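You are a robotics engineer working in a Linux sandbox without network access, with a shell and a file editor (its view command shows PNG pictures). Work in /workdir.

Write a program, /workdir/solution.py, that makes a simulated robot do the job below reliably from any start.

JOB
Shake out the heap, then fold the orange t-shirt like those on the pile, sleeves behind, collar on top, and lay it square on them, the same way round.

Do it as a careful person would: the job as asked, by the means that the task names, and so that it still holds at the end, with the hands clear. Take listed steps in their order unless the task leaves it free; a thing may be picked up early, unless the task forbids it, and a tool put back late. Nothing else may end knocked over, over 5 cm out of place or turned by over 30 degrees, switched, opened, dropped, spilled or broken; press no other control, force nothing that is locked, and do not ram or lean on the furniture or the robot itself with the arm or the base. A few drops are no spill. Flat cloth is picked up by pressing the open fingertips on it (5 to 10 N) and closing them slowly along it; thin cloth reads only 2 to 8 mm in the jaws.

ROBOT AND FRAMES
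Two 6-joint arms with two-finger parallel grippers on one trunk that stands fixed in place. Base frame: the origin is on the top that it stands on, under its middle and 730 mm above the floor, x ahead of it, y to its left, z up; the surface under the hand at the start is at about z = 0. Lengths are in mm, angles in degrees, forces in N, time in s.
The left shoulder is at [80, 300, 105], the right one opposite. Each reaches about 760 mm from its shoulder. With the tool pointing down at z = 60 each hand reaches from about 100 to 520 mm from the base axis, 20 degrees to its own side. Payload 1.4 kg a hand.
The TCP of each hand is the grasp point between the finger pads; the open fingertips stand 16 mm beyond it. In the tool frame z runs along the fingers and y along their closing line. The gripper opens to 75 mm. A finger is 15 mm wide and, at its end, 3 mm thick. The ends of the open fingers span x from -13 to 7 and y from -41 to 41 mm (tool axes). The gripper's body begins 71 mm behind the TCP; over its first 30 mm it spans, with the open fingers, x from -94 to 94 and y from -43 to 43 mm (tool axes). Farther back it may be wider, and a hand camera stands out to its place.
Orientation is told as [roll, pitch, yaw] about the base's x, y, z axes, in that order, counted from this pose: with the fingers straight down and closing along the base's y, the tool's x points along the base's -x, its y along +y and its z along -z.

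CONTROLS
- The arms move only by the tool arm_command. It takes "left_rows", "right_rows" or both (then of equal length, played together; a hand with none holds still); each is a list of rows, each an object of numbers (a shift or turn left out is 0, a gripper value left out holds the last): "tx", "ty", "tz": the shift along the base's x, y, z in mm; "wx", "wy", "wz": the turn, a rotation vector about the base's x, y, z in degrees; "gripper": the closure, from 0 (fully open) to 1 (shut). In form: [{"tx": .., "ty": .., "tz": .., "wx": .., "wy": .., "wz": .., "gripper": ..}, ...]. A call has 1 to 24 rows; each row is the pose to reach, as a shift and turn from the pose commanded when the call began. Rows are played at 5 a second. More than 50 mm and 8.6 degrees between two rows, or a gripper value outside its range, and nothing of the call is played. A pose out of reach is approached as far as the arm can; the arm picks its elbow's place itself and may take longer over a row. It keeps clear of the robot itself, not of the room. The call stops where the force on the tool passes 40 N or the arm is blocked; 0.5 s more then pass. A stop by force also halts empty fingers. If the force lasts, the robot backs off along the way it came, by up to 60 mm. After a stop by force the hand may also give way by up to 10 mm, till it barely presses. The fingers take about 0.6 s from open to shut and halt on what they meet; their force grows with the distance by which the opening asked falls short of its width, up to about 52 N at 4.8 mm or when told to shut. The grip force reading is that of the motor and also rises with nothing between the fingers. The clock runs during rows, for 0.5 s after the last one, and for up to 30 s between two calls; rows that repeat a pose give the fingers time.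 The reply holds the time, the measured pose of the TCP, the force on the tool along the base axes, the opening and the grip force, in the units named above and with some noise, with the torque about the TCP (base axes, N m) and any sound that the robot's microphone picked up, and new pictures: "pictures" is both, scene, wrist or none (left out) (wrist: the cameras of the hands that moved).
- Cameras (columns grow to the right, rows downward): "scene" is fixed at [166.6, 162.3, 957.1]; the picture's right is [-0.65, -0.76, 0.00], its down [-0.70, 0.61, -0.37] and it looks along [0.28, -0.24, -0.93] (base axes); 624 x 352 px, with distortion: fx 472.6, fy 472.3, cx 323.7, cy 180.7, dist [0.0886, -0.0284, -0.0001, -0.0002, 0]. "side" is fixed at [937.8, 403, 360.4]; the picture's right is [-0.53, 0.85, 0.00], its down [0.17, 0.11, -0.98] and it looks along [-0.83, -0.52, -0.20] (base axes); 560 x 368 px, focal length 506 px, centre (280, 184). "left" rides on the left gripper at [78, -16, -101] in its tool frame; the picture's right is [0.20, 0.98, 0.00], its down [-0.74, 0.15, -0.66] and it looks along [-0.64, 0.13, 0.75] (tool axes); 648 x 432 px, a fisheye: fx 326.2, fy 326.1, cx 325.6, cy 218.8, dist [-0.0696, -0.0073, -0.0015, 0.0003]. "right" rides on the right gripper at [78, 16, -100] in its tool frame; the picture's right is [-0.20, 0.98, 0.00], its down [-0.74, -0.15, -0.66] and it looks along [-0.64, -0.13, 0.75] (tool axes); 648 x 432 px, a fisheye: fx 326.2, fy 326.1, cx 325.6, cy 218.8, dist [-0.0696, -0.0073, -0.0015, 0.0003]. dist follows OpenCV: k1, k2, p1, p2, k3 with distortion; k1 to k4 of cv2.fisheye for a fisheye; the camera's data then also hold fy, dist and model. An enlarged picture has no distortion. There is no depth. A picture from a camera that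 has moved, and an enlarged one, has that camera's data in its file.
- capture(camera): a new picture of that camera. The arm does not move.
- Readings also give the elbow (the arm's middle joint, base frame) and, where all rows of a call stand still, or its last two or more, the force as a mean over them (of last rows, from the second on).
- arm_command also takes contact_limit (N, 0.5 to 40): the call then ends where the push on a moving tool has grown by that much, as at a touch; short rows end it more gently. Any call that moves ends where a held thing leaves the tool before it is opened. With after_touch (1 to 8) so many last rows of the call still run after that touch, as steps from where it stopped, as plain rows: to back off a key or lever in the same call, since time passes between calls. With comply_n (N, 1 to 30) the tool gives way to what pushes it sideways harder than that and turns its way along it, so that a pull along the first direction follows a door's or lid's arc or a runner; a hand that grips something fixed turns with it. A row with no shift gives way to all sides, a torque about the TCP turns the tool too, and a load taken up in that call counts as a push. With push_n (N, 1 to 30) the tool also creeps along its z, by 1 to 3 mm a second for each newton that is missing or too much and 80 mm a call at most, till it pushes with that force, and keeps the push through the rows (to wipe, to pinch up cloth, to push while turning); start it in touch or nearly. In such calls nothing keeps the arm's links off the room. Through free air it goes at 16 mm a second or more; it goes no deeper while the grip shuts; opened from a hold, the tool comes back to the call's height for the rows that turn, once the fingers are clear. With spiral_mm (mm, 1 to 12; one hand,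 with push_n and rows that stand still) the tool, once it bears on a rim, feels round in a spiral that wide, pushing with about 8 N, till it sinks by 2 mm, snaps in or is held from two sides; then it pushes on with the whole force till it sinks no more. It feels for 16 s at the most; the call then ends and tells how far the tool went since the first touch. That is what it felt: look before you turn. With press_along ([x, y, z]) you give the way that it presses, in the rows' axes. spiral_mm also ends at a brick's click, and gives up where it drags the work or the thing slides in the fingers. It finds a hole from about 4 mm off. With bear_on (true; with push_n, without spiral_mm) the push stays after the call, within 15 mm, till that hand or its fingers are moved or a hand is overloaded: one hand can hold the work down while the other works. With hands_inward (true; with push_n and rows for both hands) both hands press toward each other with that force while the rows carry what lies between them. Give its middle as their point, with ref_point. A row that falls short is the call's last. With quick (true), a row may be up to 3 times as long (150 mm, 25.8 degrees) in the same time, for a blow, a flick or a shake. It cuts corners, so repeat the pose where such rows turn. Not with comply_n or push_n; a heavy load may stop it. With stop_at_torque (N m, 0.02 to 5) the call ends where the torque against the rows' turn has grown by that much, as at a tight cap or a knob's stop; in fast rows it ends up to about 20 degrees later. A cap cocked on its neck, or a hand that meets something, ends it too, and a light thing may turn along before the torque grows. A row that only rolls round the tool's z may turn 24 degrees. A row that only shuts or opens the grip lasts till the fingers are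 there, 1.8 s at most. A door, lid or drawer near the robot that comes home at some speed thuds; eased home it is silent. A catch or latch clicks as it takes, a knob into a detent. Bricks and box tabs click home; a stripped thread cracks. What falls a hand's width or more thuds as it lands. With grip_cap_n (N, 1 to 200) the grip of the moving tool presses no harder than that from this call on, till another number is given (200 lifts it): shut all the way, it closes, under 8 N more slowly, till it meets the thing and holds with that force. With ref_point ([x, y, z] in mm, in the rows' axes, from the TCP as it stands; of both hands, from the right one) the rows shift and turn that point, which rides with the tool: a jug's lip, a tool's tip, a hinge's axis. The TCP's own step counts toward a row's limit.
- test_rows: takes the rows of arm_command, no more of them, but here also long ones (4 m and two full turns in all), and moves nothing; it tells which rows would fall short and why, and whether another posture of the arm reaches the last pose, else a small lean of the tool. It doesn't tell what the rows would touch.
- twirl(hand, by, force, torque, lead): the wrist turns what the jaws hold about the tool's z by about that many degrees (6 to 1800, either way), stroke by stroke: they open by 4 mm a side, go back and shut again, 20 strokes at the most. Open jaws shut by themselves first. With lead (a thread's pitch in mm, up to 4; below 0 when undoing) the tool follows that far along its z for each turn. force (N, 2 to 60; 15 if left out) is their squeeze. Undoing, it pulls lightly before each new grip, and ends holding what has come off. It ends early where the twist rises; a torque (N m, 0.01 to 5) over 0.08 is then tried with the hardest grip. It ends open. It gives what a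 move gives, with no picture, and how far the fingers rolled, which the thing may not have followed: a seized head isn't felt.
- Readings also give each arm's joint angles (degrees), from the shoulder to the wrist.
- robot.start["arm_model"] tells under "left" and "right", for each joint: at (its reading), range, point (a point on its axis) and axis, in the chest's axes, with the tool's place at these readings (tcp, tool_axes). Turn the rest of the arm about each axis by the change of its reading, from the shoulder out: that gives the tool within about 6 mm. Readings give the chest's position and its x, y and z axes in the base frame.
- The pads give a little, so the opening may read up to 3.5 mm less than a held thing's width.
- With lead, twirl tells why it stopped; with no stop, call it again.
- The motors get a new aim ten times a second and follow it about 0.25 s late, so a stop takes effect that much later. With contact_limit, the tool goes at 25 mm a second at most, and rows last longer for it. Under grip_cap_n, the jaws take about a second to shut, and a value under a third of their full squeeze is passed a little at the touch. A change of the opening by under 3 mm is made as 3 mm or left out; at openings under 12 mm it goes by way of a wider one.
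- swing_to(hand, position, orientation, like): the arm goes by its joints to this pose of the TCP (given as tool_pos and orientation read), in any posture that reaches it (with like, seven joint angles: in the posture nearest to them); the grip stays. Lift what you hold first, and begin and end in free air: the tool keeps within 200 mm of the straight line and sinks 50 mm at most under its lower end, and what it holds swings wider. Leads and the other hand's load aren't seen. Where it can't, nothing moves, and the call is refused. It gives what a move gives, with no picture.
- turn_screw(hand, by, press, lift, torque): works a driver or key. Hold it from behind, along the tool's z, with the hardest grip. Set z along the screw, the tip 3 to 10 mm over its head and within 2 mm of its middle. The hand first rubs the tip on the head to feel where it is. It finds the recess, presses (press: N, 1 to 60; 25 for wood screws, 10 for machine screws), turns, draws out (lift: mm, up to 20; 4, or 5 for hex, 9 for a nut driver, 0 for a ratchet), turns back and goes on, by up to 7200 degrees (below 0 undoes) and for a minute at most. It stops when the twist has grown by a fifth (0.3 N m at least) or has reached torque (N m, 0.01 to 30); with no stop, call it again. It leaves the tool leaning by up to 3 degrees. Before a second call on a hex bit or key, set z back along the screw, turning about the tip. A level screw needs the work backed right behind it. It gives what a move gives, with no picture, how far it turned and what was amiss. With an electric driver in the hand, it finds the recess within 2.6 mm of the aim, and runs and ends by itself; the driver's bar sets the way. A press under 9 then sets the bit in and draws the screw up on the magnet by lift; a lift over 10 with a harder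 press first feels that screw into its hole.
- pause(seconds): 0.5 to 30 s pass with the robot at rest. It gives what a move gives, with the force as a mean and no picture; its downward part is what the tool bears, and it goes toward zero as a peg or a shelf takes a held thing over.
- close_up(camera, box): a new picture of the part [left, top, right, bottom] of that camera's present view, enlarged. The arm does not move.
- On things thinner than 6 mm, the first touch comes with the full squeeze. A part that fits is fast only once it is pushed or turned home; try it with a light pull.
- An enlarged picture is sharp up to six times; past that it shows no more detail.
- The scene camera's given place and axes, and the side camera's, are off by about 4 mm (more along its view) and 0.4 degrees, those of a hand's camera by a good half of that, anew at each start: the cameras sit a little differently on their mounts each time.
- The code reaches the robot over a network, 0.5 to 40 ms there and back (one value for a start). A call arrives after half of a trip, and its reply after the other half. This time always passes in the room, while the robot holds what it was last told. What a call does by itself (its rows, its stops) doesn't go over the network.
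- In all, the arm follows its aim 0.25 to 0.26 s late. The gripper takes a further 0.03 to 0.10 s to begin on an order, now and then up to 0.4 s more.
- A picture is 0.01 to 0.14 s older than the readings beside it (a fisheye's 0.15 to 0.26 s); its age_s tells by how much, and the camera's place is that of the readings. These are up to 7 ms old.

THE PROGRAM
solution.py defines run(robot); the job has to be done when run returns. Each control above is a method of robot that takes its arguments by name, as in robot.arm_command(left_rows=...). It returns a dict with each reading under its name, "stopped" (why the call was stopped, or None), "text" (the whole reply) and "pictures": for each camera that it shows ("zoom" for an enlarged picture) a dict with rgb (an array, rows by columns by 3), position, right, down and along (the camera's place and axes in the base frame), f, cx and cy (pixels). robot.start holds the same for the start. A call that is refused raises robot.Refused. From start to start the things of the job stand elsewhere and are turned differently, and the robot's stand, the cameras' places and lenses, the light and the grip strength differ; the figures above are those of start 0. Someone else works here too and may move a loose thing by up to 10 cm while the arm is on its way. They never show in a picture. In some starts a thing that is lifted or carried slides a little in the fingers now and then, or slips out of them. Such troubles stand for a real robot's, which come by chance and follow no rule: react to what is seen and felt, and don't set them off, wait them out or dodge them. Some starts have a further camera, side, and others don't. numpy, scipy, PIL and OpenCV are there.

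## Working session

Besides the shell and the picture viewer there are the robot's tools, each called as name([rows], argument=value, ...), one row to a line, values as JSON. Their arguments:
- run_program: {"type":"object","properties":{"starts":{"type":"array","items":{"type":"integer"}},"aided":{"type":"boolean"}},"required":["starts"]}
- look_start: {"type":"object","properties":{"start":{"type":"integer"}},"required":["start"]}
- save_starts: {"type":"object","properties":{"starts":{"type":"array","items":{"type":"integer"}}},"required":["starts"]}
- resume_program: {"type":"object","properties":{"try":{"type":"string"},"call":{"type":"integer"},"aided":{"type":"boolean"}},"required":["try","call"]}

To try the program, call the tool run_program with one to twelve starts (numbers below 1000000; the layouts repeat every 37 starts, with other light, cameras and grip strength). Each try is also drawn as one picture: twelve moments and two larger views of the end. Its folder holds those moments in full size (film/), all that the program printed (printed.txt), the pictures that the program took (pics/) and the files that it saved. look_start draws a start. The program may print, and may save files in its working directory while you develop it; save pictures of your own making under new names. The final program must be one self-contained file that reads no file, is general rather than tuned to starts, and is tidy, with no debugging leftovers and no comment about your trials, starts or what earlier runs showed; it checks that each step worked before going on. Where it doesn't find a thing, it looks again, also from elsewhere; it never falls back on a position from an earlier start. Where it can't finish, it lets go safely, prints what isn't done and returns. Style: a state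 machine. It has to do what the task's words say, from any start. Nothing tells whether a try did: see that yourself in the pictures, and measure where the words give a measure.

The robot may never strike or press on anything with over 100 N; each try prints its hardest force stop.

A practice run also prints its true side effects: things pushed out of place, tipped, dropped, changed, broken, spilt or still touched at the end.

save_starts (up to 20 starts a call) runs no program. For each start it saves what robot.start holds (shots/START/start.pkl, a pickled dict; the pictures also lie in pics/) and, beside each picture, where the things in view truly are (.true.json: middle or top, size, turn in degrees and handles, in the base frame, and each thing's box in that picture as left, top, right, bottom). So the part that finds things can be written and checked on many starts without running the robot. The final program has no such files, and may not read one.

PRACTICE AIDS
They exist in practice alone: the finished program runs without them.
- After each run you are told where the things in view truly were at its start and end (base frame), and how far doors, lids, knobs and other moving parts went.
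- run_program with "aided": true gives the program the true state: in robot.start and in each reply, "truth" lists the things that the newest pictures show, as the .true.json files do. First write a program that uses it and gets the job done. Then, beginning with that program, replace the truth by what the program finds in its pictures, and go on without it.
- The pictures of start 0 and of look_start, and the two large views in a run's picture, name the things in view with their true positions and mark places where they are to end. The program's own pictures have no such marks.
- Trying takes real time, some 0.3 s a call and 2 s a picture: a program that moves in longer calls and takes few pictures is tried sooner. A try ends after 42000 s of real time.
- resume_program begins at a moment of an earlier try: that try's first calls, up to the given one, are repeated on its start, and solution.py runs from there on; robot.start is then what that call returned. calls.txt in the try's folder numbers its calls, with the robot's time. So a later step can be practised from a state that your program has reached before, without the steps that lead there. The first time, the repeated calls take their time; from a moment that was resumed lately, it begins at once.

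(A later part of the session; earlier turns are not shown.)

```bash
cd /workdir && cat dev/src/d_look.py dev/src/e_hold.py
```

```text
# ---------------------------------------------------------------- looking

# Postures from which a hand's camera sees the marks and, between them, everything within the arm's reach.
SURVEY = np.array([
    [8, 23, 35, 67, 77, -109], [38, -10, 111, 76, 145, -95], [38, -36, 130, 76, 143, -77],
    [1, -29, 126, 70, 138, -91], [-67, -19, 118, 71, 130, -63], [-106, -26, 107, 77, 132, -107],
    [-111, -41, 99, 76, 100, 109], [-47, -30, 97, 80, 21, 108], [-25, -41, 131, 71, 23, 80],
    [-4, -17, 94, 63, 81, 106], [26, 13, 105, -2, 24, 107], [44, 4, 102, -14, 24, 104],
    [58, 13, 76, 80, 84, 93], [42, -4, 107, 78, 34, 73], [39, -17, 110, 78, 57, 28],
    [46, 23, 53, 77, 76, -49], [51, 16, 71, 60, 60, -62]], float)


def redness(tint):
    return tint[..., 0] - tint[..., 1]


def blueness(tint):
    return tint[..., 2] - tint[..., 1]


def is_table(tint):
    return (np.abs(redness(tint)) < 0.11) & (np.abs(blueness(tint)) < 0.13) & (tint[..., 1] > -0.9)


def is_orange(tint):
    return (redness(tint) > 0.46) & (blueness(tint) < -0.1)


def is_blue(tint):
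    return blueness(tint) - redness(tint) > 0.3


def disc(radius):
    return cv2.getStructuringElement(cv2.MORPH_ELLIPSE, (2 * radius + 1,) * 2)


def opened(mask, radius):
    return cv2.morphologyEx(mask.astype(np.uint8), cv2.MORPH_OPEN, disc(radius)) > 0


def closed(mask, radius):
    return cv2.morphologyEx(mask.astype(np.uint8), cv2.MORPH_CLOSE, disc(radius)) > 0


def depth_in(mask, step):
    """Distance from a mask's border, positive inside."""
    inner, outer = (cv2.distanceTransform(m.astype(np.uint8), cv2.DIST_L2, 5) for m in (mask, ~mask))
    return np.where(mask, inner - 0.5, 0.5 - outer) * step


class Mosaic:
    """Several views laid on one level patch. Colours are tints: logarithms relative to the table's colour."""

    def __init__(self, eyes, views, grid, z):
        self.grid = grid
        pictures, self.details = map(np.array, zip(*(grid.picture(eyes.rig, view, z) for view in views)))
        self.tints = np.log(pictures + 4.0) - np.array([eyes.table_colour[v.hand] for v in views])[:, None, None]
        self.seen = self.details.max(0) > 0.1
        weights = self.details ** 6 + 1e-20
        self.tint = (self.tints * weights[..., None]).sum(0) / weights.sum(0)[..., None]

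    def share(self, test):
        return (test(self.tints) * self.details ** 2).sum(0) / ((self.details ** 2).sum(0) + 1e-9) * self.seen

    def mask(self, test):
        """Where all good views agree on the colour; this leaves out what a raised thing only hides."""
        return (test(self.tints) | (self.details < 0.55 * self.details.max(0))).all(0) & self.seen


class Eyes:
    """Chooses where to look from, and takes the views."""

    def __init__(self, rig):
        self.rig, self.table_colour = rig, {}
        self.postures = rig.random.uniform([-130, -45, 35, -50, 18, -110], [160, 70, 150, 83, 162, 110], (45000, 6))
        arm = rig.arms["left"]
        balls, (origins, axes) = arm.balls(self.postures), rig.cameras["left"].place(arm, self.postures)
        high = ((balls[:, FROM_ELBOW, 2] - BALL_RADII[FROM_ELBOW]).min(1) > 175) & (origins[:, 2] > 330) & (axes[:, 2, 2] < -0.3)
        beside_mast = (np.hypot(np.maximum(balls[..., 0], 0.0), balls[..., 1]) - BALL_RADII).min(1)
        clear = (own_gap(balls) > 50) & (beside_mast > 100) & (outreach(self.postures) > 55)
        self.postures = self.postures[high & clear & (balls[..., 1].min(1) > -100)]

    def survey(self, hand, jitter=0.0):
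        postures = np.clip(SURVEY + self.rig.random.uniform(-jitter, jitter, SURVEY.shape), JOINT_LOW, JOINT_HIGH)
        return [self.rig.photograph(hand, q) for q in postures]

    def learn_colours(self, views):
        grid = Grid([[0.0, -180.0], [260.0, 180.0]], 0.0, 6.0)
        for hand in HANDS:
            pictures = [grid.picture(self.rig, view, 0.0) for view in views if view.hand == hand]
            colours = np.log(np.concatenate([rgb[detail > 0] for rgb, detail in pictures]) + 4.0)
            self.table_colour[hand] = np.median(colours - colours[:, 1:2], 0) + np.median(colours[:, 1])

    def prospects(self, points):
        """For each hand and posture and each point: the size of a pixel there, and the slope of the line of sight."""
        sizes, slopes = [], []
        for hand in HANDS:
            origins, _, margins = sighting(self.rig, hand, {hand: self.postures, OTHER[hand]: PARK}, points)
            away = points - origins[:, None]
            size = norm(away) ** 2 / -away[..., 2] / self.rig.cameras[hand].focal[0]
            sizes.append(np.where(margins > 8, size, 30.0))
            slopes.append(away[..., :2] / -away[..., 2:])
        return np.concatenate(sizes), np.concatenate(slopes)

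    def photograph(self, prospect):
        hand, posture = divmod(int(prospect), len(self.postures))
        return self.rig.photograph(HANDS[hand], self.postures[posture])

    def look(self, points, count, z=0.0):
        """Views that show edges of any direction at these points sharply, and not from behind."""
        sizes, slopes = self.prospects(at_height(points, z))
        behind = np.maximum(slopes @ heading(np.arange(0.0, 360.0, 90.0)).T, 0.0)
        blurs, chosen = (2.0 * sizes[..., None] + 8.0 * behind).reshape(len(sizes), -1), [0] * count
        for i in list(range(count)) * 2:
            others = blurs[chosen[:i] + chosen[i + 1:]].min(0, initial=60.0)
            chosen[i] = np.minimum(blurs, others).sum(1).argmin()
        return [self.photograph(prospect) for prospect in sorted(set(chosen))]

    def look_down(self, edge, outward, z):
        """A view from straight over an edge, in which what stands out shows alike at every height."""
        sizes, slopes = self.prospects(at_height(np.vstack([edge + shift * outward for shift in (-50.0, 50.0)]), z))
        return self.photograph((sizes.mean(1) + 8.0 * np.abs(slopes.mean(1) @ outward + 0.05)).argmin())


# ---------------------------------------------------------------- the table

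PILE_TOP = 50.0


class Table:
    """Where the table is free for the shirt, and how high a hand has to stay elsewhere."""

    def __init__(self):
        self.grid = Grid([[-620.0, -980.0], [900.0, 980.0]], 0.0, 6.0)
        self.bare = np.zeros(self.grid.shape, bool)
        self.heights, self.awkward_lanes = None, []
        self.inland = self.clearance = self.room = None     # distances from the edge, from things, and from anything

    def chart(self, eyes, views):
        mosaic = Mosaic(eyes, views, self.grid, 0.0)
        bare = mosaic.share(lambda tint: is_table(tint) | is_orange(tint)) > 0.3
        if self.inland is None:
            border = self.grid.outline(opened(mosaic.share(is_table) > 0.5, 3))
            if border is None:
                raise Setback("the table is not in sight")
            self.inland = depth_in(self.grid.fill(cv2.convexHull(border.astype(np.float32))[:, 0]), self.grid.step)
            self.bare = bare
        self.bare = np.where(mosaic.details.max(0) > 0.42, bare, self.bare) & (self.inland > 0)
        plates = (np.abs(np.abs(self.grid.points - [60.0, 0.0]) - [0.0, 300.0]) < [40.0, 104.0]).all(-1)
        free = opened(closed(self.bare | plates, 2), 2)
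        self.room = depth_in(free & ~plates, self.grid.step)
        self.clearance = depth_in((free | (self.inland < 20)) & ~plates, self.grid.step)
        by_pile = depth_in(opened(mosaic.share(is_blue) > 0.6, 3), self.grid.step) > -75.0
        heights = np.select([self.inland < -80, free | (self.inland < 10), by_pile], [150.0, 0.0, PILE_TOP - 4.0], 66.0)
        self.heights = cv2.dilate(heights, disc(5))
        return mosaic

    def has_changed(self, sight):
        """Whether something stands beside the shirt where the table was bare."""
        strange = sight.mosaic.mask(lambda tint: ~is_table(tint) & ~is_orange(tint)) & (sight.depth < -20.0)
        return opened(strange & (self.grid.sample(self.room, sight.grid.points) > 25.0), 6).any()


# ---------------------------------------------------------------- planning how a hand is held

FINGERTIP = np.array([-3.0, 0.0, 16.0])
HOVER = 115.0
ARMS_APART = 14.0
SHOULDER_LIFT = np.array([0.0, 20.0, 0.0, 0.0, 0.0, 0.0])
# The attitudes to choose from: a twist, a lean that keeps both fingertips level, and a roll that does not.
ATTITUDE_TICKS = np.arange(-180.0, 180.0, 15.0), np.arange(-100.0, 101.0, 10.0), np.arange(-90.0, 91.0, 15.0)
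TWIST, LEAN, ROLL = (ticks.ravel() for ticks in np.meshgrid(*ATTITUDE_TICKS, indexing="ij"))
ATTITUDES = turn(2, TWIST) @ Rotation.from_rotvec(np.c_[ROLL, LEAN, 0 * ROLL], degrees=True).as_matrix() @ FINGERS_DOWN
CHANGE_COSTS = [(wrap(ticks[:, None] - ticks) / scale) ** 2 for ticks, scale in zip(ATTITUDE_TICKS, (15.0, 36.0, 36.0))]


@dataclass
class Stroke:
    """What one hand does: it pinches at the first point of a way, and lets go at the last."""
    way: np.ndarray             # places of the fingertips
    across: np.ndarray          # heading of the line in which the fingers should close, for all points or for each
    leeway: float = 90.0        # by how much that heading may be off at the pinch
    slant: np.ndarray = 0.0     # how far the fingers point along that heading instead of down
    opening: float = 45.0
    wipe: np.ndarray = 0.0      # shift of the opened fingers before they rise
    press: float = 7.0          # in newtons
    smooths: bool = False       # whether the fingers also press as they open, to spread what they have gathered
    pinches: bool = True        # if not, the way begins where the hand is
    lets_go: bool = True

    def stations(self):
        """The way with two places of approach and three of retreat, and the wanted turn of the hand at each."""
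        first, last = self.way[0], self.way[-1] + self.wipe
        approach = [at_height(first, max(HOVER, first[2] + 80.0)), first + 36.0 * UP] if self.pinches else [first] * 2
        retreat = [last + 30.0 * UP, at_height(last, max(HOVER, last[2] + 60.0))] if self.lets_go else [last] * 2
        across, slant = (np.pad(np.broadcast_to(v, len(self.way)), (2, 3), "edge") for v in (self.across, self.slant))
        return np.vstack([approach, self.way, last, retreat]), turn(2, across) @ turn(1, -slant)


class Route:
    """All postures in which a hand can pass the stations of a stroke, and the cheapest chain of them."""

    def __init__(self, hands, hand, stroke):
        self.stroke, self.arm = stroke, hands.rig.arms[hand]
        tips, turns = stroke.stations()
        axes = turns[:, None] @ ATTITUDES
        self.choices = self.arm.joints(tips[:, None] - axes @ FINGERTIP, axes)
        self.reached = ~np.isnan(self.choices[..., 0])
        self.choice_balls = self.arm.balls(self.choices[self.reached]).astype(np.float32)
        self.stiffness = 60.0 / np.clip(norm(np.diff(tips, axis=0)), 15.0, 90.0)
        deviation, tilt = np.abs(wrap(TWIST - 90.0, 180.0)), np.hypot(LEAN, ROLL)
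        wishes = np.tile((tilt / 120.0) ** 2, (len(tips), 1))
        wishes[-4] += stroke.lets_go * ((tilt / 25.0) ** 2 + (deviation / 50.0) ** 2)
        if stroke.pinches:
            uneven = np.abs(axes[2, :, 2, 1]) > abs(turns[2, 2, 0]) + 0.02
            allowed = ~uneven & (np.abs(ROLL) < 20.0) & (tilt < 55.0) & (deviation <= stroke.leeway)
            wishes[2] = np.where(allowed, (deviation / 30.0) ** 2 + (LEAN / 25.0) ** 2 + (ROLL / 10.0) ** 2, np.inf)
        else:
            wishes[2] = 200.0 * ((axes[2] - self.arm.pose(hands.rig.aim[hand])[1]) ** 2).sum((1, 2))
        leeway = hands.leeway(self.arm, self.choice_balls)
        self.costs = np.where(self.reached, wishes, np.inf)
        self.costs[self.reached] += np.where(leeway > 0.0, np.maximum(18.0 - leeway, 0.0) / 25.0, np.inf)
        self.choose(self.costs)

    def choose(self, costs):
        totals = costs.reshape(-1, *map(len, ATTITUDE_TICKS)).copy()
        for i, stiffness in enumerate(self.stiffness):
            onward = totals[i]
            for changes in CHANGE_COSTS:
                onward = (onward[..., None] + stiffness * changes[:, None, None]).min(0)
            totals[i + 1] += onward
        chain, self.cost = [totals[-1].argmin()], totals[-1].min()
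        for total, stiffness in zip(totals[-2::-1], self.stiffness[::-1]):
            changes = sum(np.ix_(*(c[i] for c, i in zip(CHANGE_COSTS, np.unravel_index(chain[0], total.shape)))))
            chain.insert(0, (total + stiffness * changes).argmin())
        self.postures = self.choices[np.arange(len(chain)), chain]
        self.balls = self.arm.balls(self.postures)

    def avoid(self, other_balls, softness):
        """Choose anew, keeping away from the other arm as it stands at each station."""
        parts = np.split(self.choice_balls, np.cumsum(self.reached.sum(1))[:-1])
        gaps = np.concatenate([arms_gap(part, other) for part, other in zip(parts, other_balls)])
        costs = self.costs.copy()
        costs[self.reached] += (np.maximum(2.0 * ARMS_APART - gaps, 0.0) / softness) ** 2
        self.choose(costs)

    def is_sound(self):
        """Whether the hand also stays on its way, and clear of the robot, between the stations."""
        postures = dense(self.postures, 2)
        places = self.arm.pose(postures)[0]
        return norm(places - dense(places[::2], 2)).max() < 35.0 and own_gap(self.arm.balls(postures)).min() > 15.0


def cost_of(plan):
    return sum(route.cost for route in plan.values())


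# ---------------------------------------------------------------- pinching and carrying

class Hands:
    """Plans and makes strokes, with one hand or with both in step. A plan gives the route for each hand."""

    def __init__(self, rig, table):
        self.rig, self.table = rig, table
        self.misses = 0     # setbacks in a row; they make the next try differ

    def leeway(self, arm, balls):
        """How much more room an arm has than it needs from itself, the mast and what is on the table."""
        hand = balls[..., WRIST_AND_PALM, :]
        over = hand[..., 2] - BALL_RADII[WRIST_AND_PALM] - self.table.grid.sample(self.table.heights, hand)
        return np.minimum(over.min(-1) - 5.0, own_gap(balls) - 20.0)

    def plan(self, strokes):
        """A plan for these strokes with which the arms stay apart; None if there is none."""
        if any(np.isnan(stroke.way).any() for stroke in strokes.values()):
            return None
        if any(len(s.way) > 1 and s.pinches for s in strokes.values()):
            pinches = {h: replace(s, way=s.way[:1], across=np.ravel(s.across)[0], slant=np.ravel(s.slant)[0],
                                  wipe=0.0, lets_go=False) for h, s in strokes.items()}
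            if not self.plan(pinches):
                return None
        routes = {hand: Route(self, hand, stroke) for hand, stroke in strokes.items()}
        if np.isinf(cost_of(routes)):
            return None
        plans = (self.keep_apart({hand: copy.copy(routes[hand]) for hand in order}) for order in itertools.permutations(routes))
        return min(filter(None, plans), key=cost_of, default=None)

    def keep_apart(self, plan):
        """Let the arms give way to each other in turn, ever more firmly; gives the plan if that succeeds."""
        parked = np.tile(PARK, (max(len(route.postures) for route in plan.values()), 1))

        def balls(hand, steps):
            return self.rig.arms[hand].balls(dense(plan[hand].postures if hand in plan else parked, steps))

        needed = ARMS_APART + 5.0 * min(self.misses, 2)
        for softness, hand in itertools.product((40.0, 20.0, 10.0, 4.0), plan):
            if arms_gap(balls("left", 2), balls("right", 2)).min() < needed + 4.0:
                plan[hand].avoid(balls(OTHER[hand], 1), softness)
        apart = arms_gap(balls("left", 2), balls("right", 2)).min() > needed
        return plan if apart and all(route.is_sound() for route in plan.values()) else None

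    def plan_either(self, *strokes):
        """The best plan for one hand to make the first of these strokes that can be made."""
        for stroke in strokes:
            plans = list(filter(None, (self.plan({hand: stroke}) for hand in HANDS)))
            if plans:
                return min(plans, key=cost_of)
        return None

    def tip(self, hand):
        p, axes = self.rig.arms[hand].pose(self.rig.aim[hand])
        return p + axes @ FINGERTIP

    def plan_onward(self, ways, across=0.0, **manner):
        """A plan to go on along these ways from where the hands are."""
        return self.plan({hand: Stroke(np.vstack([self.tip(hand), way]), across, pinches=False, **manner)
                          for hand, way in ways.items()})

    def bear_down(self, plan, station, shares):
        """Press at a station while the jaws go through these shares of their opening."""
        for i, share in enumerate(shares):
            # The press changes from row to row, since a row that only works the jaws would wait for them.
            extra = 3.0 * min(self.misses, 1) + i % 2
            aims = {h: [r.arm.pressing(r.postures[station], r.stroke.press + extra)] for h, r in plan.items()}
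            self.rig.lead(aims, CREEP, {h: share * r.stroke.opening for h, r in plan.items()})
        self.rig.flush()

    def pinch(self, plan):
        """Press the open fingertips on the cloth and close them."""
        self.rig.travel({**dict.fromkeys(HANDS, PARK), **{h: r.postures[0] for h, r in plan.items()}},
                        {h: r.stroke.opening for h, r in plan.items()})
        self.rig.stay()
        self.advance(plan, slice(1, 2), STEADY)
        self.advance(plan, slice(2, 3), CREEP)
        self.bear_down(plan, 2, (1.0, 1.0, 0.84, 0.68, 0.52, 0.36, 0.2, 0.0))
        self.advance(plan, slice(2, 3), STEADY)
        self.check_hold(plan)

    def advance(self, plan, part, pace):
        self.rig.lead({hand: route.postures[part] for hand, route in plan.items()}, pace)

    def check_hold(self, plan):
        self.rig.flush()
        if any(self.rig.width(hand) < HELD_WIDTH for hand in plan):
            raise Setback("a hand is empty")

    def let_go(self, plan):
        if any(route.stroke.smooths for route in plan.values()):
            self.bear_down(plan, -4, [0.0, 0.0, *np.linspace(0.2, 1.0, 7), 1.0])
        else:
            self.rig.stay(2, {hand: self.rig.width(hand) + 24.0 for hand in plan})
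        self.advance(plan, slice(-3, -1), GENTLE)
        self.advance(plan, slice(-1, None), STEADY)
        self.rig.flush()

    def carry(self, plan, pace, landing=0):
        """Follow the way and let go; the cloth is given time to hang still before so many last points."""
        self.advance(plan, slice(3, -3 - landing), pace)
        if landing:
            self.rig.stay(7)
            self.advance(plan, slice(-3 - landing, -3), pace)
        self.check_hold(plan)
        self.let_go(plan)

    def shift_to(self, heights):
        """Queue a move of these hands straight up or down to these heights; tells whether they can go there."""
        ways = {hand: np.linspace(self.tip(hand), at_height(self.tip(hand), z), 6)[1:] for hand, z in heights.items()}
        if plan := self.plan_onward(ways, lets_go=False):
            self.advance(plan, slice(3, -3), GENTLE)
        return bool(plan)

    def set_down(self):
        """From any state: lower what a hand still holds, open, rise and park."""
        places = {hand: self.tip(hand) for hand in HANDS}
        if any(self.rig.opening[hand] == 0 and self.rig.width(hand) >= HELD_WIDTH for hand in HANDS):
            floors = {hand: self.table.grid.sample(self.table.heights, places[hand]) + 25.0 for hand in HANDS}
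            with suppress(Setback):
                self.shift_to({hand: min(places[hand][2], floors[hand]) for hand in HANDS})
                self.rig.flush()
        self.rig.stay(3, dict.fromkeys(HANDS, 40.0))
        if not self.shift_to({hand: max(self.tip(hand)[2], HOVER + 20.0) for hand in HANDS}):
            raised = {hand: [self.rig.aim[hand] - SHOULDER_LIFT * (self.tip(hand)[2] < HOVER)] for hand in HANDS}
            self.rig.lead(raised, GENTLE)
        self.rig.park()
```

```bash
cd /workdir && cat dev/src/h_fold.py
```

```text
# ---------------------------------------------------------------- folding

def arc(start, end, height):
    phase = np.linspace(0.0, np.pi, 9)
    share = 0.35 * (1.0 - np.cos(phase)) + 0.3 * phase / np.pi
    return between([start, end], share) + np.outer(height * np.sin(phase), UP)


def next_tuck(body):
    """The point to fold in next, in the body's frame: both sides at the hem, then the sleeves."""
    for stretch, side in itertools.product(((42.0, 50.0), (ARMPIT, np.inf)), (1, -1)):
        tip = body.outermost(side, *stretch)
        if side * tip[1] > HALF_STRIP + 32.0:
            return tip
    return None


def plan_tuck(hands, body, tip):
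    """A plan to turn a point of the edge over the fold line, which leaves the shoulders wider than the hem."""
    side, is_sleeve = np.sign(tip[1]), tip[0] > ARMPIT
    inward, line, strokes = -side * heading(body.frame.bearing + 90.0), HALF_STRIP + 4.0 * is_sleeve, []
    for inset in np.arange(10.0, 60.0, 8.0) + 4.0 * min(hands.misses, 2):
        start, radius = body.frame.place(tip) + inset * inward, abs(tip[1]) - inset - line
        end = body.frame.place([tip[0] + 14.0 * is_sleeve, side * (line - radius + 2.0)])
        if hands.table.grid.sample(hands.table.room, start - 20.0 * inward) > -4.0:
            stroke = Stroke(arc(at_height(start, 2.0), at_height(end, 15.0), max(0.8 * radius, 15.0)), angle(inward),
                            opening=40.0, wipe=at_height(20.0 * inward, 0.0))
            strokes += [replace(stroke, leeway=30.0, slant=np.linspace(15.0 * (not hands.misses), -25.0, 9)), stroke]
    return hands.plan_either(*strokes[:4])


def rear_points(sight, frame, span, inset):
    """Places for both hands, square to a frame, this far inside the cloth's rear edge."""
    rear = -sight.reach(frame.turned(180.0), [-span / 2, span / 2])
    return at_height(frame.place(np.c_[np.minimum(rear.max(), rear + 8.0) + inset, [span / 2, -span / 2]]), 3.0)


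def plan_double(hands, body, insets=(3.0, 15.0, 27.0)):
    """A plan to take the strip by its hem and lay that on the shoulders."""
    frame, wipe = body.frame, at_height(22.0 * heading(body.frame.bearing), 5.0)
    for inset, (span, leeway) in itertools.product(insets, ((122.0, 30.0), (136.0, 45.0))):
        points = rear_points(body.sight, frame, span, inset + 5.0 * min(hands.misses, 2))
        end = frame.place([2.0 * body.length - 438.0 - frame.local(points)[:, 0].mean(), 0.0])
        strokes = abreast(points, arc(points.mean(0), at_height(end, 26.0), 138.0 - inset), np.full(9, frame.bearing),
                          span, slant=np.linspace(9.0, -35.0, 9), leeway=leeway, opening=42.0 + inset, wipe=wipe)
        if plan := hands.plan(strokes):
            return plan
    return None


# ---------------------------------------------------------------- stacking

# How a held edge is raised off the table and laid down again: ahead and up, as shares of the length that hangs.
RAISING = np.array([[0, 0], [0.06, 0.25], [0.25, 0.58], [0.55, 0.85], [0.8, 1.1], [0.8, 1.6]])
LAYING = np.array([[-0.96, 1.5], [-0.96, 1.2], [-0.93, 0.98], [-0.84, 0.83], [-0.67, 0.68], [-0.46, 0.52],
                   [-0.24, 0.36], [-0.07, 0.21], [0.0, 0.11]])


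def upright(frame, profile, floor):
    """A way in the upright plane along a frame."""
    return at_height(frame.place(profile * [1.0, 0.0]), floor + profile[:, 1])


def plan_turn_over(hands, packet, target, floor):
    """A plan to take the face-down packet by both ends of its fold and lay it face up about a target."""
    span = packet.width - 54.0
    shortfall = 2.0 * FOLDED_HALF[0] - TURN_GAIN - packet.length
    points = rear_points(packet.sight, packet.frame, span, np.clip(8.0 + 0.6 * shortfall, 0.0, 18.0))
    raised = upright(Frame(points.mean(0)[:2], packet.frame.bearing), packet.length * RAISING, 3.0)
    for run in packet.length - np.array([0.0, 35.0, 60.0]):
        laid = upright(target.ahead(packet.length / 2 - 42.0), np.maximum(packet.length * LAYING, -run), floor)
        way = np.vstack([raised, np.linspace(raised[-1], laid[0], 4)[1:-1], laid])
        facings = np.interp(np.arange(len(way)), [5, 8], [packet.frame.bearing, target.bearing])
        if plan := hands.plan(abreast(points, way, facings, span, slant=np.linspace(15.0, 0.0, len(way)),
                                      opening=52.0, wipe=at_height(48.0 * heading(target.bearing), 0.0))):
            return plan
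    return None


def plan_ferry(hands, packet, pile):
    """A plan for one hand to take the face-up packet behind its fold and swing it round its own foot to the pile."""
    hand = min(HANDS, key=lambda h: norm(pile.origin - NOMINAL[h].foot[:2]))
    hanging, plans = packet.length - 22.0, []
    raised = upright(packet.frame.ahead(28.0), hanging * RAISING, 3.0)
    laid = upright(pile.ahead(94.0), hanging * LAYING, PILE_TOP)
    laid[-1, 2] = PILE_TOP + 8.0
    for swing, rounds in itertools.product(swings(hand, raised[-1], laid[0]), (0.0, 360.0)):
        way = np.vstack([raised, swing, laid])
        turning = (pile.bearing + 180.0 - packet.frame.bearing) % 360.0 - rounds
        across = packet.frame.bearing + 90.0 + np.interp(np.arange(len(way)), [5, 13], [0.0, turning])
        plans.append(hands.plan({hand: Stroke(way, across, 5.0, opening=JAWS, press=9.0, smooths=True)}))
    return min(filter(None, plans), key=cost_of, default=None)


def plan_stopover(hands, packet, pile):
    """A plan to turn the packet over on the table, at a place from which one hand can take it on to the pile."""
    for ahead, deg in itertools.product((40.0, -20.0, 100.0), (0.0, 25.0, -25.0)):
        target = packet.frame.ahead(ahead).turned(deg)
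        turned = replace(packet, frame=target.ahead(FOLDED_HALF[0]).turned(180.0))
        clear = hands.table.grid.sample(hands.table.room, target.place(CORNERS * FOLDED_HALF)).min() > 15.0
        if plan := clear and plan_ferry(hands, turned, pile) and plan_turn_over(hands, packet, target, 0.0):
            return plan, turned.frame
    return None


def plan_tug(hands, stacked):
    """A plan to draw out the corner that falls shortest of its place, or two such; None if none does."""
    lacks, strokes = stacked.lacks(), []
    for i in np.argsort(-norm(lacks))[:(norm(lacks) > max(10.0, 0.5 * norm(lacks).max())).sum()]:
        start, way = stacked.corners[i] - 14.0 * CORNERS[i], stacked.pile.bearing + angle(lacks[i])
        places = stacked.pile.place(np.linspace(start, start + lacks[i], 5))
        strokes.append(Stroke(at_height(places, PILE_TOP + np.array([4.0, 16.0, 20.0, 18.0, 14.0])), way, 45.0,
                              wipe=at_height(10.0 * heading(way), 6.0)))
    both = (hands.plan(dict(zip(HANDS, pair))) for pair in itertools.permutations(strokes[:2], 2))
    return min(filter(None, both), key=cost_of, default=None) or hands.plan_either(*strokes)
```

```bash
cd /workdir && cat dev/src/j_job.py; cat dev/m0.py dev/m1.py dev/r.sh
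```

```text
# ---------------------------------------------------------------- the job

HEM_SPAN = 283.0


class State(Enum):
    SURVEY = "the things have not been found"
    SHAKE_OUT = "the shirt is not shaken out flat"
    FOLD_SIDES = "the shirt's sides are not folded in"
    FOLD_HEM = "the shirt is not folded in half"
    STACK = "the shirt is not on the pile"
    FERRY = "the shirt is not on the pile, though folded and face up"
    SQUARE_UP = "the shirt does not lie neatly on the pile"
    LEFT_UNTIDY = "the shirt is folded and on the pile, but not neatly"
    DONE = "nothing is left to do"


# How often each state may be gone through.
PATIENCE = {State.SURVEY: 9, State.SHAKE_OUT: 70, State.FOLD_SIDES: 70, State.FOLD_HEM: 14, State.STACK: 12,
            State.FERRY: 12, State.SQUARE_UP: 60}


class Hold(Enum):
    """What the shirt was held by when it was last laid down."""
    NONE, TIPS, HEM, HEM_TO_SWAP = range(4)


class Job:
    """The state machine. Each state looks at what the last one left, acts at most once and names the next state."""

    def __init__(self, robot):
        self.rig, self.table = Rig(robot), Table()
        self.eyes, self.hands = Eyes(self.rig), Hands(self.rig, self.table)
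        self.visits = dict.fromkeys(State, 0)
        self.around = None          # points round the place where the shirt should be
        self.sight = None           # the last look, if nothing has been touched since
        self.pile = self.body = self.packet_frame = None
        self.hold, self.lane, self.held_ends = Hold.NONE, None, None
        self.hem_holds = self.flat_lays = self.tucks = self.tugs = 0    # in a row
        self.rounds = 0

    # The states

    def survey(self):
        views = []
        for hand in HANDS:
            views += self.eyes.survey(hand, jitter=2.0 * (self.visits[State.SURVEY] - 1))
            if calibrate(self.rig, hand, views) < 8:
                raise Setback("a camera does not find the robot's feet")
        self.eyes.learn_colours(views)
        mosaic = self.table.chart(self.eyes, views)
        shirt, pile = (self.table.grid.outline((mosaic.share(colour) > 0.6) & (self.table.inland > 0))
                       for colour in (is_orange, is_blue))
        if shirt is None or pile is None:
            raise Setback("the shirt or the pile is not in sight")
        self.around, self.pile = shirt, find_pile(self.eyes, pile)
        return State.SHAKE_OUT

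    def shake_out(self):
        sight = self.look()
        if self.table.has_changed(sight) and self.visits[State.SURVEY] < 4:
            return State.SURVEY
        if self.hold is Hold.HEM_TO_SWAP and self.spread_by_hem(self.held_corners(sight)[::-1]):
            return State.SHAKE_OUT
        if hem := self.find_hem(sight):
            self.body, self.tucks = trace_body(sight, sight.midline(hem, 30.0, 190.0)), 0
            if self.ready_to_fold():
                return State.FOLD_SIDES
            by_hem = self.hem_holds < (4 if self.body.sleeve_reach() > 24.0 else 2)
            if self.turn_face_down(sight, hem) if by_hem else self.spread_by_sleeves():
                return State.SHAKE_OUT
        if not self.spread_by_tips(sight, self.tip_pairs(sight)):
            self.fetch(sight)
        return State.SHAKE_OUT

    def fold_sides(self):
        self.body = trace_body(self.look(5.0), self.body.frame)
        if not self.body.is_stretched() or self.tucks > 8:
            return State.SHAKE_OUT
        tip = next_tuck(self.body)
        if tip is None:
            return State.FOLD_HEM
        plan = plan_tuck(self.hands, self.body, tip)
        self.hold, self.hem_holds, self.flat_lays = Hold.NONE, 0, 0
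        if not plan:
            return State.SHAKE_OUT
        self.tucks += 1
        self.make(plan, GENTLE)
        return State.FOLD_SIDES

    def fold_hem(self):
        self.body = trace_body(self.look(5.0), self.body.frame)
        plan = self.body.is_strip() and plan_double(self.hands, self.body)
        if not plan:
            return State.SHAKE_OUT
        self.make(plan, CARRYING)
        self.around = self.body.frame.place([0.72 * self.body.length, 0.0] + CORNERS * FOLDED_HALF)
        return State.STACK

    def stack(self):
        packet = trace_packet(self.look(10.0), self.body.frame)
        if not packet.is_sound(face_up=False):
            return State.SHAKE_OUT
        self.look_at_pile()
        if plan := plan_turn_over(self.hands, packet, self.pile, PILE_TOP):
            return self.lay_on_pile(plan)
        if found := plan_stopover(self.hands, packet, self.pile):
            plan, self.packet_frame = found
            self.make(plan, CARRYING, len(LAYING) - 1)
            self.around = self.packet_frame.ahead(FOLDED_HALF[0]).place(CORNERS * FOLDED_HALF)
            return State.FERRY
        return State.SHAKE_OUT

    def ferry(self):
        packet = trace_packet(self.look(10.0), self.packet_frame)
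        if not packet.is_sound(face_up=True):
            return State.SHAKE_OUT
        self.look_at_pile()
        plan = plan_ferry(self.hands, packet, self.pile)
        return self.lay_on_pile(plan) if plan else State.SHAKE_OUT

    def square_up(self):
        stacked = inspect_pile(self.eyes, self.pile)
        self.around = stacked.sight.outline
        if moved := follow_pile(stacked.sight.mosaic, self.pile):
            self.pile = moved
        if moved or not stacked.is_folded():
            return State.SHAKE_OUT
        if plan := stacked.flaw() > 0.76 + 0.03 * self.tugs and self.tugs < 7 and plan_tug(self.hands, stacked):
            self.tugs += 1
            self.make(plan, CREEP)
            return State.SQUARE_UP
        if stacked.flaw() < min(0.84 + 0.06 * self.rounds, 1.0):
            return State.DONE
        can_redo = all(self.visits[state] < 0.8 * limit for state, limit in PATIENCE.items())
        return State.SHAKE_OUT if can_redo else State.LEFT_UNTIDY

    # Their parts

    def look_at_pile(self):
        before, self.pile = self.pile, find_pile(self.eyes, self.pile.place(CORNERS * FOLDED_HALF))
        if norm(self.pile.origin - before.origin) > 30.0:
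            self.survey()

    def lay_on_pile(self, plan):
        self.around = np.vstack([self.around, self.pile.place(CORNERS * FOLDED_HALF)])
        self.make(plan, CARRYING, len(LAYING) - 1)
        self.rounds, self.tugs = self.rounds + 1, 0
        return State.SQUARE_UP

    def look(self, z=3.0):
        self.sight = self.sight or look_at_shirt(self.eyes, self.around, z)
        self.around = self.sight.outline
        return self.sight

    def make(self, plan, pace, landing=0):
        self.sight = None
        self.hands.pinch(plan)
        self.hands.carry(plan, pace, landing)

    def find_hem(self, sight):
        """The hem's frame or None. It is expected where it was held or hung lowest; elsewhere it has to fit better."""
        searches = [(None, 6.0)]
        if self.hold in (Hold.HEM, Hold.TIPS):
            held = Frame(self.held_ends.mean(0), self.lane.bearing)
            searches.insert(0, (held if self.hold is Hold.HEM else held.ahead(300.0).turned(180.0), 10.5))
        for near, tolerance in searches:
            hem, misfit = sight.find(HEM_END, near)
            if misfit < tolerance:
                return hem
        return None

    def ready_to_fold(self):
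        body = self.body
        trunk = body.frame.place(Grid([[20.0, -125.0], [body.length - 50.0, 125.0]], 0.0, 10.0).points)
        flat = body.is_stretched() and body.sight.grid.sample(body.sight.depth, trunk).min() > -8.0
        if not flat or body.sight.shows_print():
            return False
        self.flat_lays += 1
        if body.sleeve_reach() < 24.0 / self.flat_lays or body.length < LENGTH - 8.0 - 8.0 * self.flat_lays:
            return False
        clear = self.table.grid.sample(self.table.room, trunk).min() > 0.0
        tucks = (plan_tuck(self.hands, body, cuff) for cuff in body.cuffs())
        if clear and plan_double(self.hands, body, insets=[12.0]) and all(tucks):
            return True
        if self.hold is Hold.HEM:
            self.table.awkward_lanes.append(self.lane)
        return False

    def pinch_place(self, sight, tip, radius=36.0):
        """A place for a pinch near a point of the outline, with the height of what bears it; NaN if that is unsure."""
        point = sight.within(tip, radius)
        on_pile = np.clip(self.pile.local(point), 22.0 - FOLDED_HALF, FOLDED_HALF - 22.0)
        if norm(self.pile.place(on_pile) - point) < 30.0:
            return at_height(self.pile.place(on_pile), PILE_TOP)
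        distances = norm(sight.points - point) + 1000.0 * (self.table.grid.sample(self.table.room, sight.points) < 12.0)
        return at_height(sight.points[distances.argmin()], 0.0 if distances.min() < 45.0 else np.nan)

    def held_corners(self, sight):
        outward = unit(self.held_ends - self.held_ends.mean(0)) - 0.6 * heading(self.lane.bearing)
        return np.array([self.pinch_place(sight, sight.tip_near(*pair), 32.0) for pair in zip(self.held_ends, outward)])

    def tip_pairs(self, sight):
        """What hung lowest with each point held before, and then the pairs of tips that lie farthest apart."""
        pairs = sorted(itertools.combinations(sight.tips(), 2), key=lambda pair: -norm(pair[0] - pair[1]))
        if self.hold is not Hold.TIPS:
            return pairs
        lowest = sight.outline[(sight.outline @ heading(self.lane.bearing)).argmax()]
        return [(lowest, sight.tip_near(end, end - sight.points.mean(0))) for end in self.held_ends] + pairs

    def lay(self, hold, plan, lane, newer_first=HANDS):
        self.sight, self.lane = None, lane
        self.hands.pinch(plan)
        self.hold = Hold.NONE
        self.around = [lane.place(hand, 460.0, out, 0.0)[:2] for hand in HANDS for out in (0.0, 390.0)]
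        if hold is Hold.HEM_TO_SWAP:
            self.hands.carry(plan, 60.0)
        else:
            spread(self.hands, plan, lane, HEM_SPAN if hold is Hold.HEM else 520.0, hold is Hold.HEM)
        self.hold, self.held_ends = hold, np.array([self.hands.tip(hand)[:2] for hand in newer_first])

    def turn_face_down(self, sight, hem):
        """Hold the hem so that the shirt comes to lie face down, or else prepare that hold."""
        corners = np.array([self.pinch_place(sight, sight.nearest(hem.place([-5.0, side * 160.0])), 32.0)
                            for side in ((-1, 1) if sight.shows_print() else (1, -1))])
        if self.spread_by_hem(corners):
            return True
        if not sight.shows_print() and self.body.length < LENGTH - 45.0:
            return self.spread_by_hem(corners[::-1])
        if found := plan_swap(self.hands, corners[::-1]):
            self.hem_holds = 0
            self.lay(Hold.HEM_TO_SWAP, *found)
        return bool(found)

    def spread_by_hem(self, corners):
        if found := self.hands.misses < 3 and plan_spread(self.hands, corners, HEM_SPAN, FLAT_SHAPE):
            self.lay(Hold.HEM, *found)
            self.hem_holds += 1
        return bool(found)

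    def spread_by_sleeves(self):
        return self.spread_by_tips(self.body.sight, [self.body.frame.place(self.body.cuffs(ARMPIT + 50.0))])

    def spread_by_tips(self, sight, pairs):
        for pair in pairs[self.hands.misses // 2:][:10]:
            points = np.array([self.pinch_place(sight, tip) for tip in pair])
            order = min((1, -1), key=lambda o: abs(facing_of(points[::o])))
            apart = norm(points[0] - points[1])
            if found := apart > 110.0 and plan_spread(self.hands, points[::order], max(380.0, apart), LOOSE_SHAPE):
                self.hem_holds = 0
                self.lay(Hold.TIPS, *found, HANDS[::order])
                return True
        return False

    def fetch(self, sight):
        lane = next(find_lanes(self.table, 380.0, LOOSE_SHAPE))
        for tip in self.rig.random.permutation(sight.outline)[:20]:
            point = self.pinch_place(sight, tip, 50.0)
            hand = min(HANDS, key=lambda h: abs(norm(point[:2] - NOMINAL[h].foot[:2]) - 300.0))
            if plan := plan_fetch(self.hands, hand, point, lane):
                self.hold = Hold.NONE
                self.around = np.vstack([self.around, plan[hand].stroke.way[-7:, :2]])
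                self.make(plan, 70.0)
                return
        raise Setback("the shirt is out of reach")

    def run(self):
        steps = {State.SURVEY: self.survey, State.SHAKE_OUT: self.shake_out, State.FOLD_SIDES: self.fold_sides,
                 State.FOLD_HEM: self.fold_hem, State.STACK: self.stack, State.FERRY: self.ferry,
                 State.SQUARE_UP: self.square_up}
        state = State.SURVEY
        while self.visits[state] < PATIENCE.get(state, 0):
            self.visits[state] += 1
            try:
                state = steps[state]()
                self.hands.misses = 0
            except Setback as setback:
                print(f"Looking again, because {setback}.")
                self.sight = None
                with suppress(Setback):
                    self.hands.set_down()
                self.hands.misses += 1
        with suppress(Setback):
            self.rig.park()
        if state is not State.DONE:
            print(f"Not done: {state.value}.")


def run(robot):
    Job(robot).run()

def plan_double2(hands, body, inset=12.0, span=136.0):
    back = body.frame.ahead(body.length).turned(180.0)
    points = rear_points(body.sight, back, span, inset)[::-1]
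    short = body.length - body.frame.local(points)[:, 0].mean()
    end = body.frame.place([short + 12.0 + (body.length - LENGTH), 0.0])
    for leeway in (30.0, 45.0):
        strokes = abreast(points, arc(points.mean(0), at_height(end, 26.0), 150.0), np.full(9, body.frame.bearing), span, slant=np.linspace(0.0, 20.0, 9), leeway=leeway, opening=48.0,
                          wipe=at_height(-20.0 * heading(body.frame.bearing), 5.0))
        if plan := hands.plan(strokes):
            return plan
def side_points(sight, frame, along, inset):
    reaches = [sight.reach(frame.turned(90.0 * side), [-side * along])[0] - inset for side in (1, -1)]
    return at_height(frame.place([[along, reaches[0]], [along, -reaches[1]]]), 3.0)
def plan_lift(hands, packet, pile, along=45.0, inset=22.0, slant=12.0, opening=70., floor=PILE_TOP):
    """packet.frame: from the collar's end toward the fold"""
    points = side_points(packet.sight, packet.frame, along, inset); span = norm(points[0] - points[1]); hanging = packet.length - along
    raised = upright(Frame(points.mean(0)[:2], packet.frame.bearing), hanging * RAISING, 3.0)
    for leeway in (15., 30., 45.):
        laid = upright(pile.turned(180.0).ahead(packet.length / 2 - along), hanging * LAYING, floor)
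        way = np.vstack([raised, np.linspace(raised[-1], laid[0], 4)[1:-1], laid])
        facings = np.interp(np.arange(len(way)), [5, 8], [packet.frame.bearing, pile.bearing])
        strokes = abreast(points, way, facings, span, slant=slant, opening=opening, leeway=leeway)
        strokes = {h: replace(s, across=facings - 90.0 * NOMINAL[h].side, wipe=at_height(24.0 * heading(pile.bearing + 90.0 * NOMINAL[h].side), 0.0)) for h, s in strokes.items()}
        if plan := hands.plan(strokes):
            return plan
def plan_far(hands, packet, pile, twist=0., slant=0., floor=PILE_TOP):
    """face-down packet by its collar end"""
    back = packet.frame.ahead(packet.length).turned(180.); span = 124.
    points = rear_points(packet.sight, back, span, 25.)[::-1]; hanging = packet.length - 25
    raised = upright(Frame(points.mean(0)[:2], back.bearing), hanging * RAISING, 3.0)
    for leeway in (15., 30., 45.):
        laid = upright(pile.turned(180.0).ahead(packet.length / 2 - 25), hanging * LAYING, floor)
        way = np.vstack([raised, np.linspace(raised[-1], laid[0], 4)[1:-1], laid])
        facings = np.interp(np.arange(len(way)), [5, 8], [packet.frame.bearing, pile.bearing])
        strokes = abreast(points, way, facings, span, slant=slant, opening=60., leeway=leeway)
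        strokes = {h: replace(s, across=facings + 180 + twist * NOMINAL[h].side) for h, s in strokes.items()}
        if plan := hands.plan(strokes):
            return plan
def plan_scoop(hands, packet, pile, along=52.0, span=116., slant=18.0, opening=56., floor=PILE_TOP, press=8.):
    points = at_height(packet.frame.place([[along, span / 2], [along, -span / 2]]), 2.); hanging = packet.length - along
    raised = upright(Frame(points.mean(0)[:2], packet.frame.bearing), hanging * RAISING, 2.0)
    out = span / 2 + opening / 2 * np.cos(np.radians(slant))
    wide = at_height(packet.frame.place([[along, out], [along, -out]]), 2. + opening / 2 * np.sin(np.radians(slant)))
    for leeway in (15., 30., 45.):
        laid = upright(pile.turned(180.0).ahead(packet.length / 2 - along), hanging * LAYING, floor)
        way = np.vstack([raised[:1], raised, np.linspace(raised[-1], laid[0], 4)[1:-1], laid])
        facings = np.interp(np.arange(len(way)), [6, 9], [packet.frame.bearing, pile.bearing])
        strokes = abreast(wide, way, facings, span, slant=slant, opening=opening, leeway=leeway, press=press)
        strokes = {h: replace(s, across=facings - 90.0 * NOMINAL[h].side, wipe=at_height(30.0 * heading(pile.bearing + 90.0 * NOMINAL[h].side), 0.0)) for h, s in strokes.items()}
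        if plan := hands.plan(strokes):
            for r in plan.values(): r.sweeps = True
            return plan
@wrapped(Hands, 'pinch')
def _(old, self, plan):
    if not any(hasattr(r, 'sweeps') for r in plan.values()): return old(self, plan)
    flush_look([o.stroke.way[1] for o in plan.values()]); log('SCOOP', brief(plan))
    self.rig.travel({h: r.postures[0] for h, r in plan.items()}, {h: r.stroke.opening for h, r in plan.items()}); self.rig.stay()
    self.advance(plan, slice(1, 2), STEADY); self.advance(plan, slice(2, 3), CREEP)
    for i, share in enumerate((1.0, 1.0, 0.84, 0.68, 0.52, 0.36, 0.2, 0.1, 0.0)):
        self.rig.lead({h: [r.arm.pressing(between(r.postures, 3. - share), r.stroke.press + i % 2)] for h, r in plan.items()}, 2 * CREEP, {h: share * r.stroke.opening for h, r in plan.items()})
    self.check_hold(plan)
def plan_by_fold(hands, packet, pile, back=22.0, inset=12., slant=10.0, opening=50., floor=PILE_TOP, lateral=1.):
    points = side_points(packet.sight, packet.frame, packet.length - back, inset); span = norm(points[0] - points[1]); hanging = packet.length - back + 8
    raised = upright(Frame(points.mean(0)[:2], packet.frame.bearing + 180.), hanging * RAISING, 3.0)
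    for leeway in (15., 30., 45.):
        laid = upright(pile.ahead(packet.length / 2 - back - 3), hanging * LAYING, floor)
        way = np.vstack([raised, np.linspace(raised[-1], laid[0], 4)[1:-1], laid])
        facings = np.interp(np.arange(len(way)), [5, 8], [packet.frame.bearing, pile.bearing])
        strokes = abreast(points, way, facings, span, slant=slant, opening=opening, leeway=leeway)
        strokes = {h: replace(s, across=facings + 180 + 90.0 * lateral * NOMINAL[h].side, wipe=at_height(24.0 * heading(pile.bearing + 90.0 * lateral * NOMINAL[h].side), 0.0)) for h, s in strokes.items()}
        if plan := hands.plan(strokes):
            return plan

def zoom(robot, xyz, cam='side', half=110):
    P = robot.capture(camera=cam)['pictures'][cam]; d = np.array(xyz) - P['position']; u, v = np.array([d @ P['right'], d @ P['down']]) / (d @ P['along']) * P['f'] + [P['cx'], P['cy']]
    h, w = P['rgb'].shape[:2]; u = int(np.clip(u, half, w - 1 - half)); v = int(np.clip(v, half, h - 1 - half))
    cv2.imwrite('p%02d_z.jpg' % NSNAP[0], robot.close_up(camera=cam, box=[u - half, v - half, u + half, v + half])['pictures']['zoom']['rgb'][..., ::-1]); NSNAP[0] += 1
def film(robot, j, plan, cuts, pace, pause=None):
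    H = j.hands; j.sight = None; H.pinch(plan); at = lambda: np.mean([H.tip(h) for h in plan], 0) * [1, 1, .7]; zoom(robot, at())
    for a, b in zip([3] + cuts, cuts + [-3]):
        H.advance(plan, slice(a, b), pace)
        if b == pause: H.rig.stay(3)
        H.check_hold(plan); zoom(robot, at())
    log('WIDTHS', [H.rig.width(h) for h in plan]); H.let_go(plan); zoom(robot, at() * [1, 1, .3])
def main(robot):
    if robot.start['time_s'] < 1: return Job(robot).run()
    j = job_of(robot, (438, 166, 9), (200, -304, 19))
    film(robot, j, plan_double2(j.hands, j.body), [7], CARRYING)
    j.around = j.body.frame.ahead(90).place(CORNERS * FOLDED_HALF); p = trace_packet(j.look(10.), j.body.frame); p.length = min(p.length, 240); j.look_at_pile(); log('NOTE packet at call', robot.n)
    film(robot, j, plan_by_fold(j.hands, p, j.pile), [5, 8, 11, 14, 16], CARRYING, 11)
    inspect_pile(j.eyes, j.pile); zoom(robot, at_height(j.pile.origin, 60.))
# r.sh [cols width]: log and pictures of the last run
d=$(ls -d runs/* | tail -1); date; echo $d; cut -c1-220 $d/log.txt | grep -v "^  #" ; grep -E "STOPPED|ODD" $d/log.txt | cut -c1-300; python3 dev/mk.py ${1:-4} ${2:-420} $d/*.jpg
```

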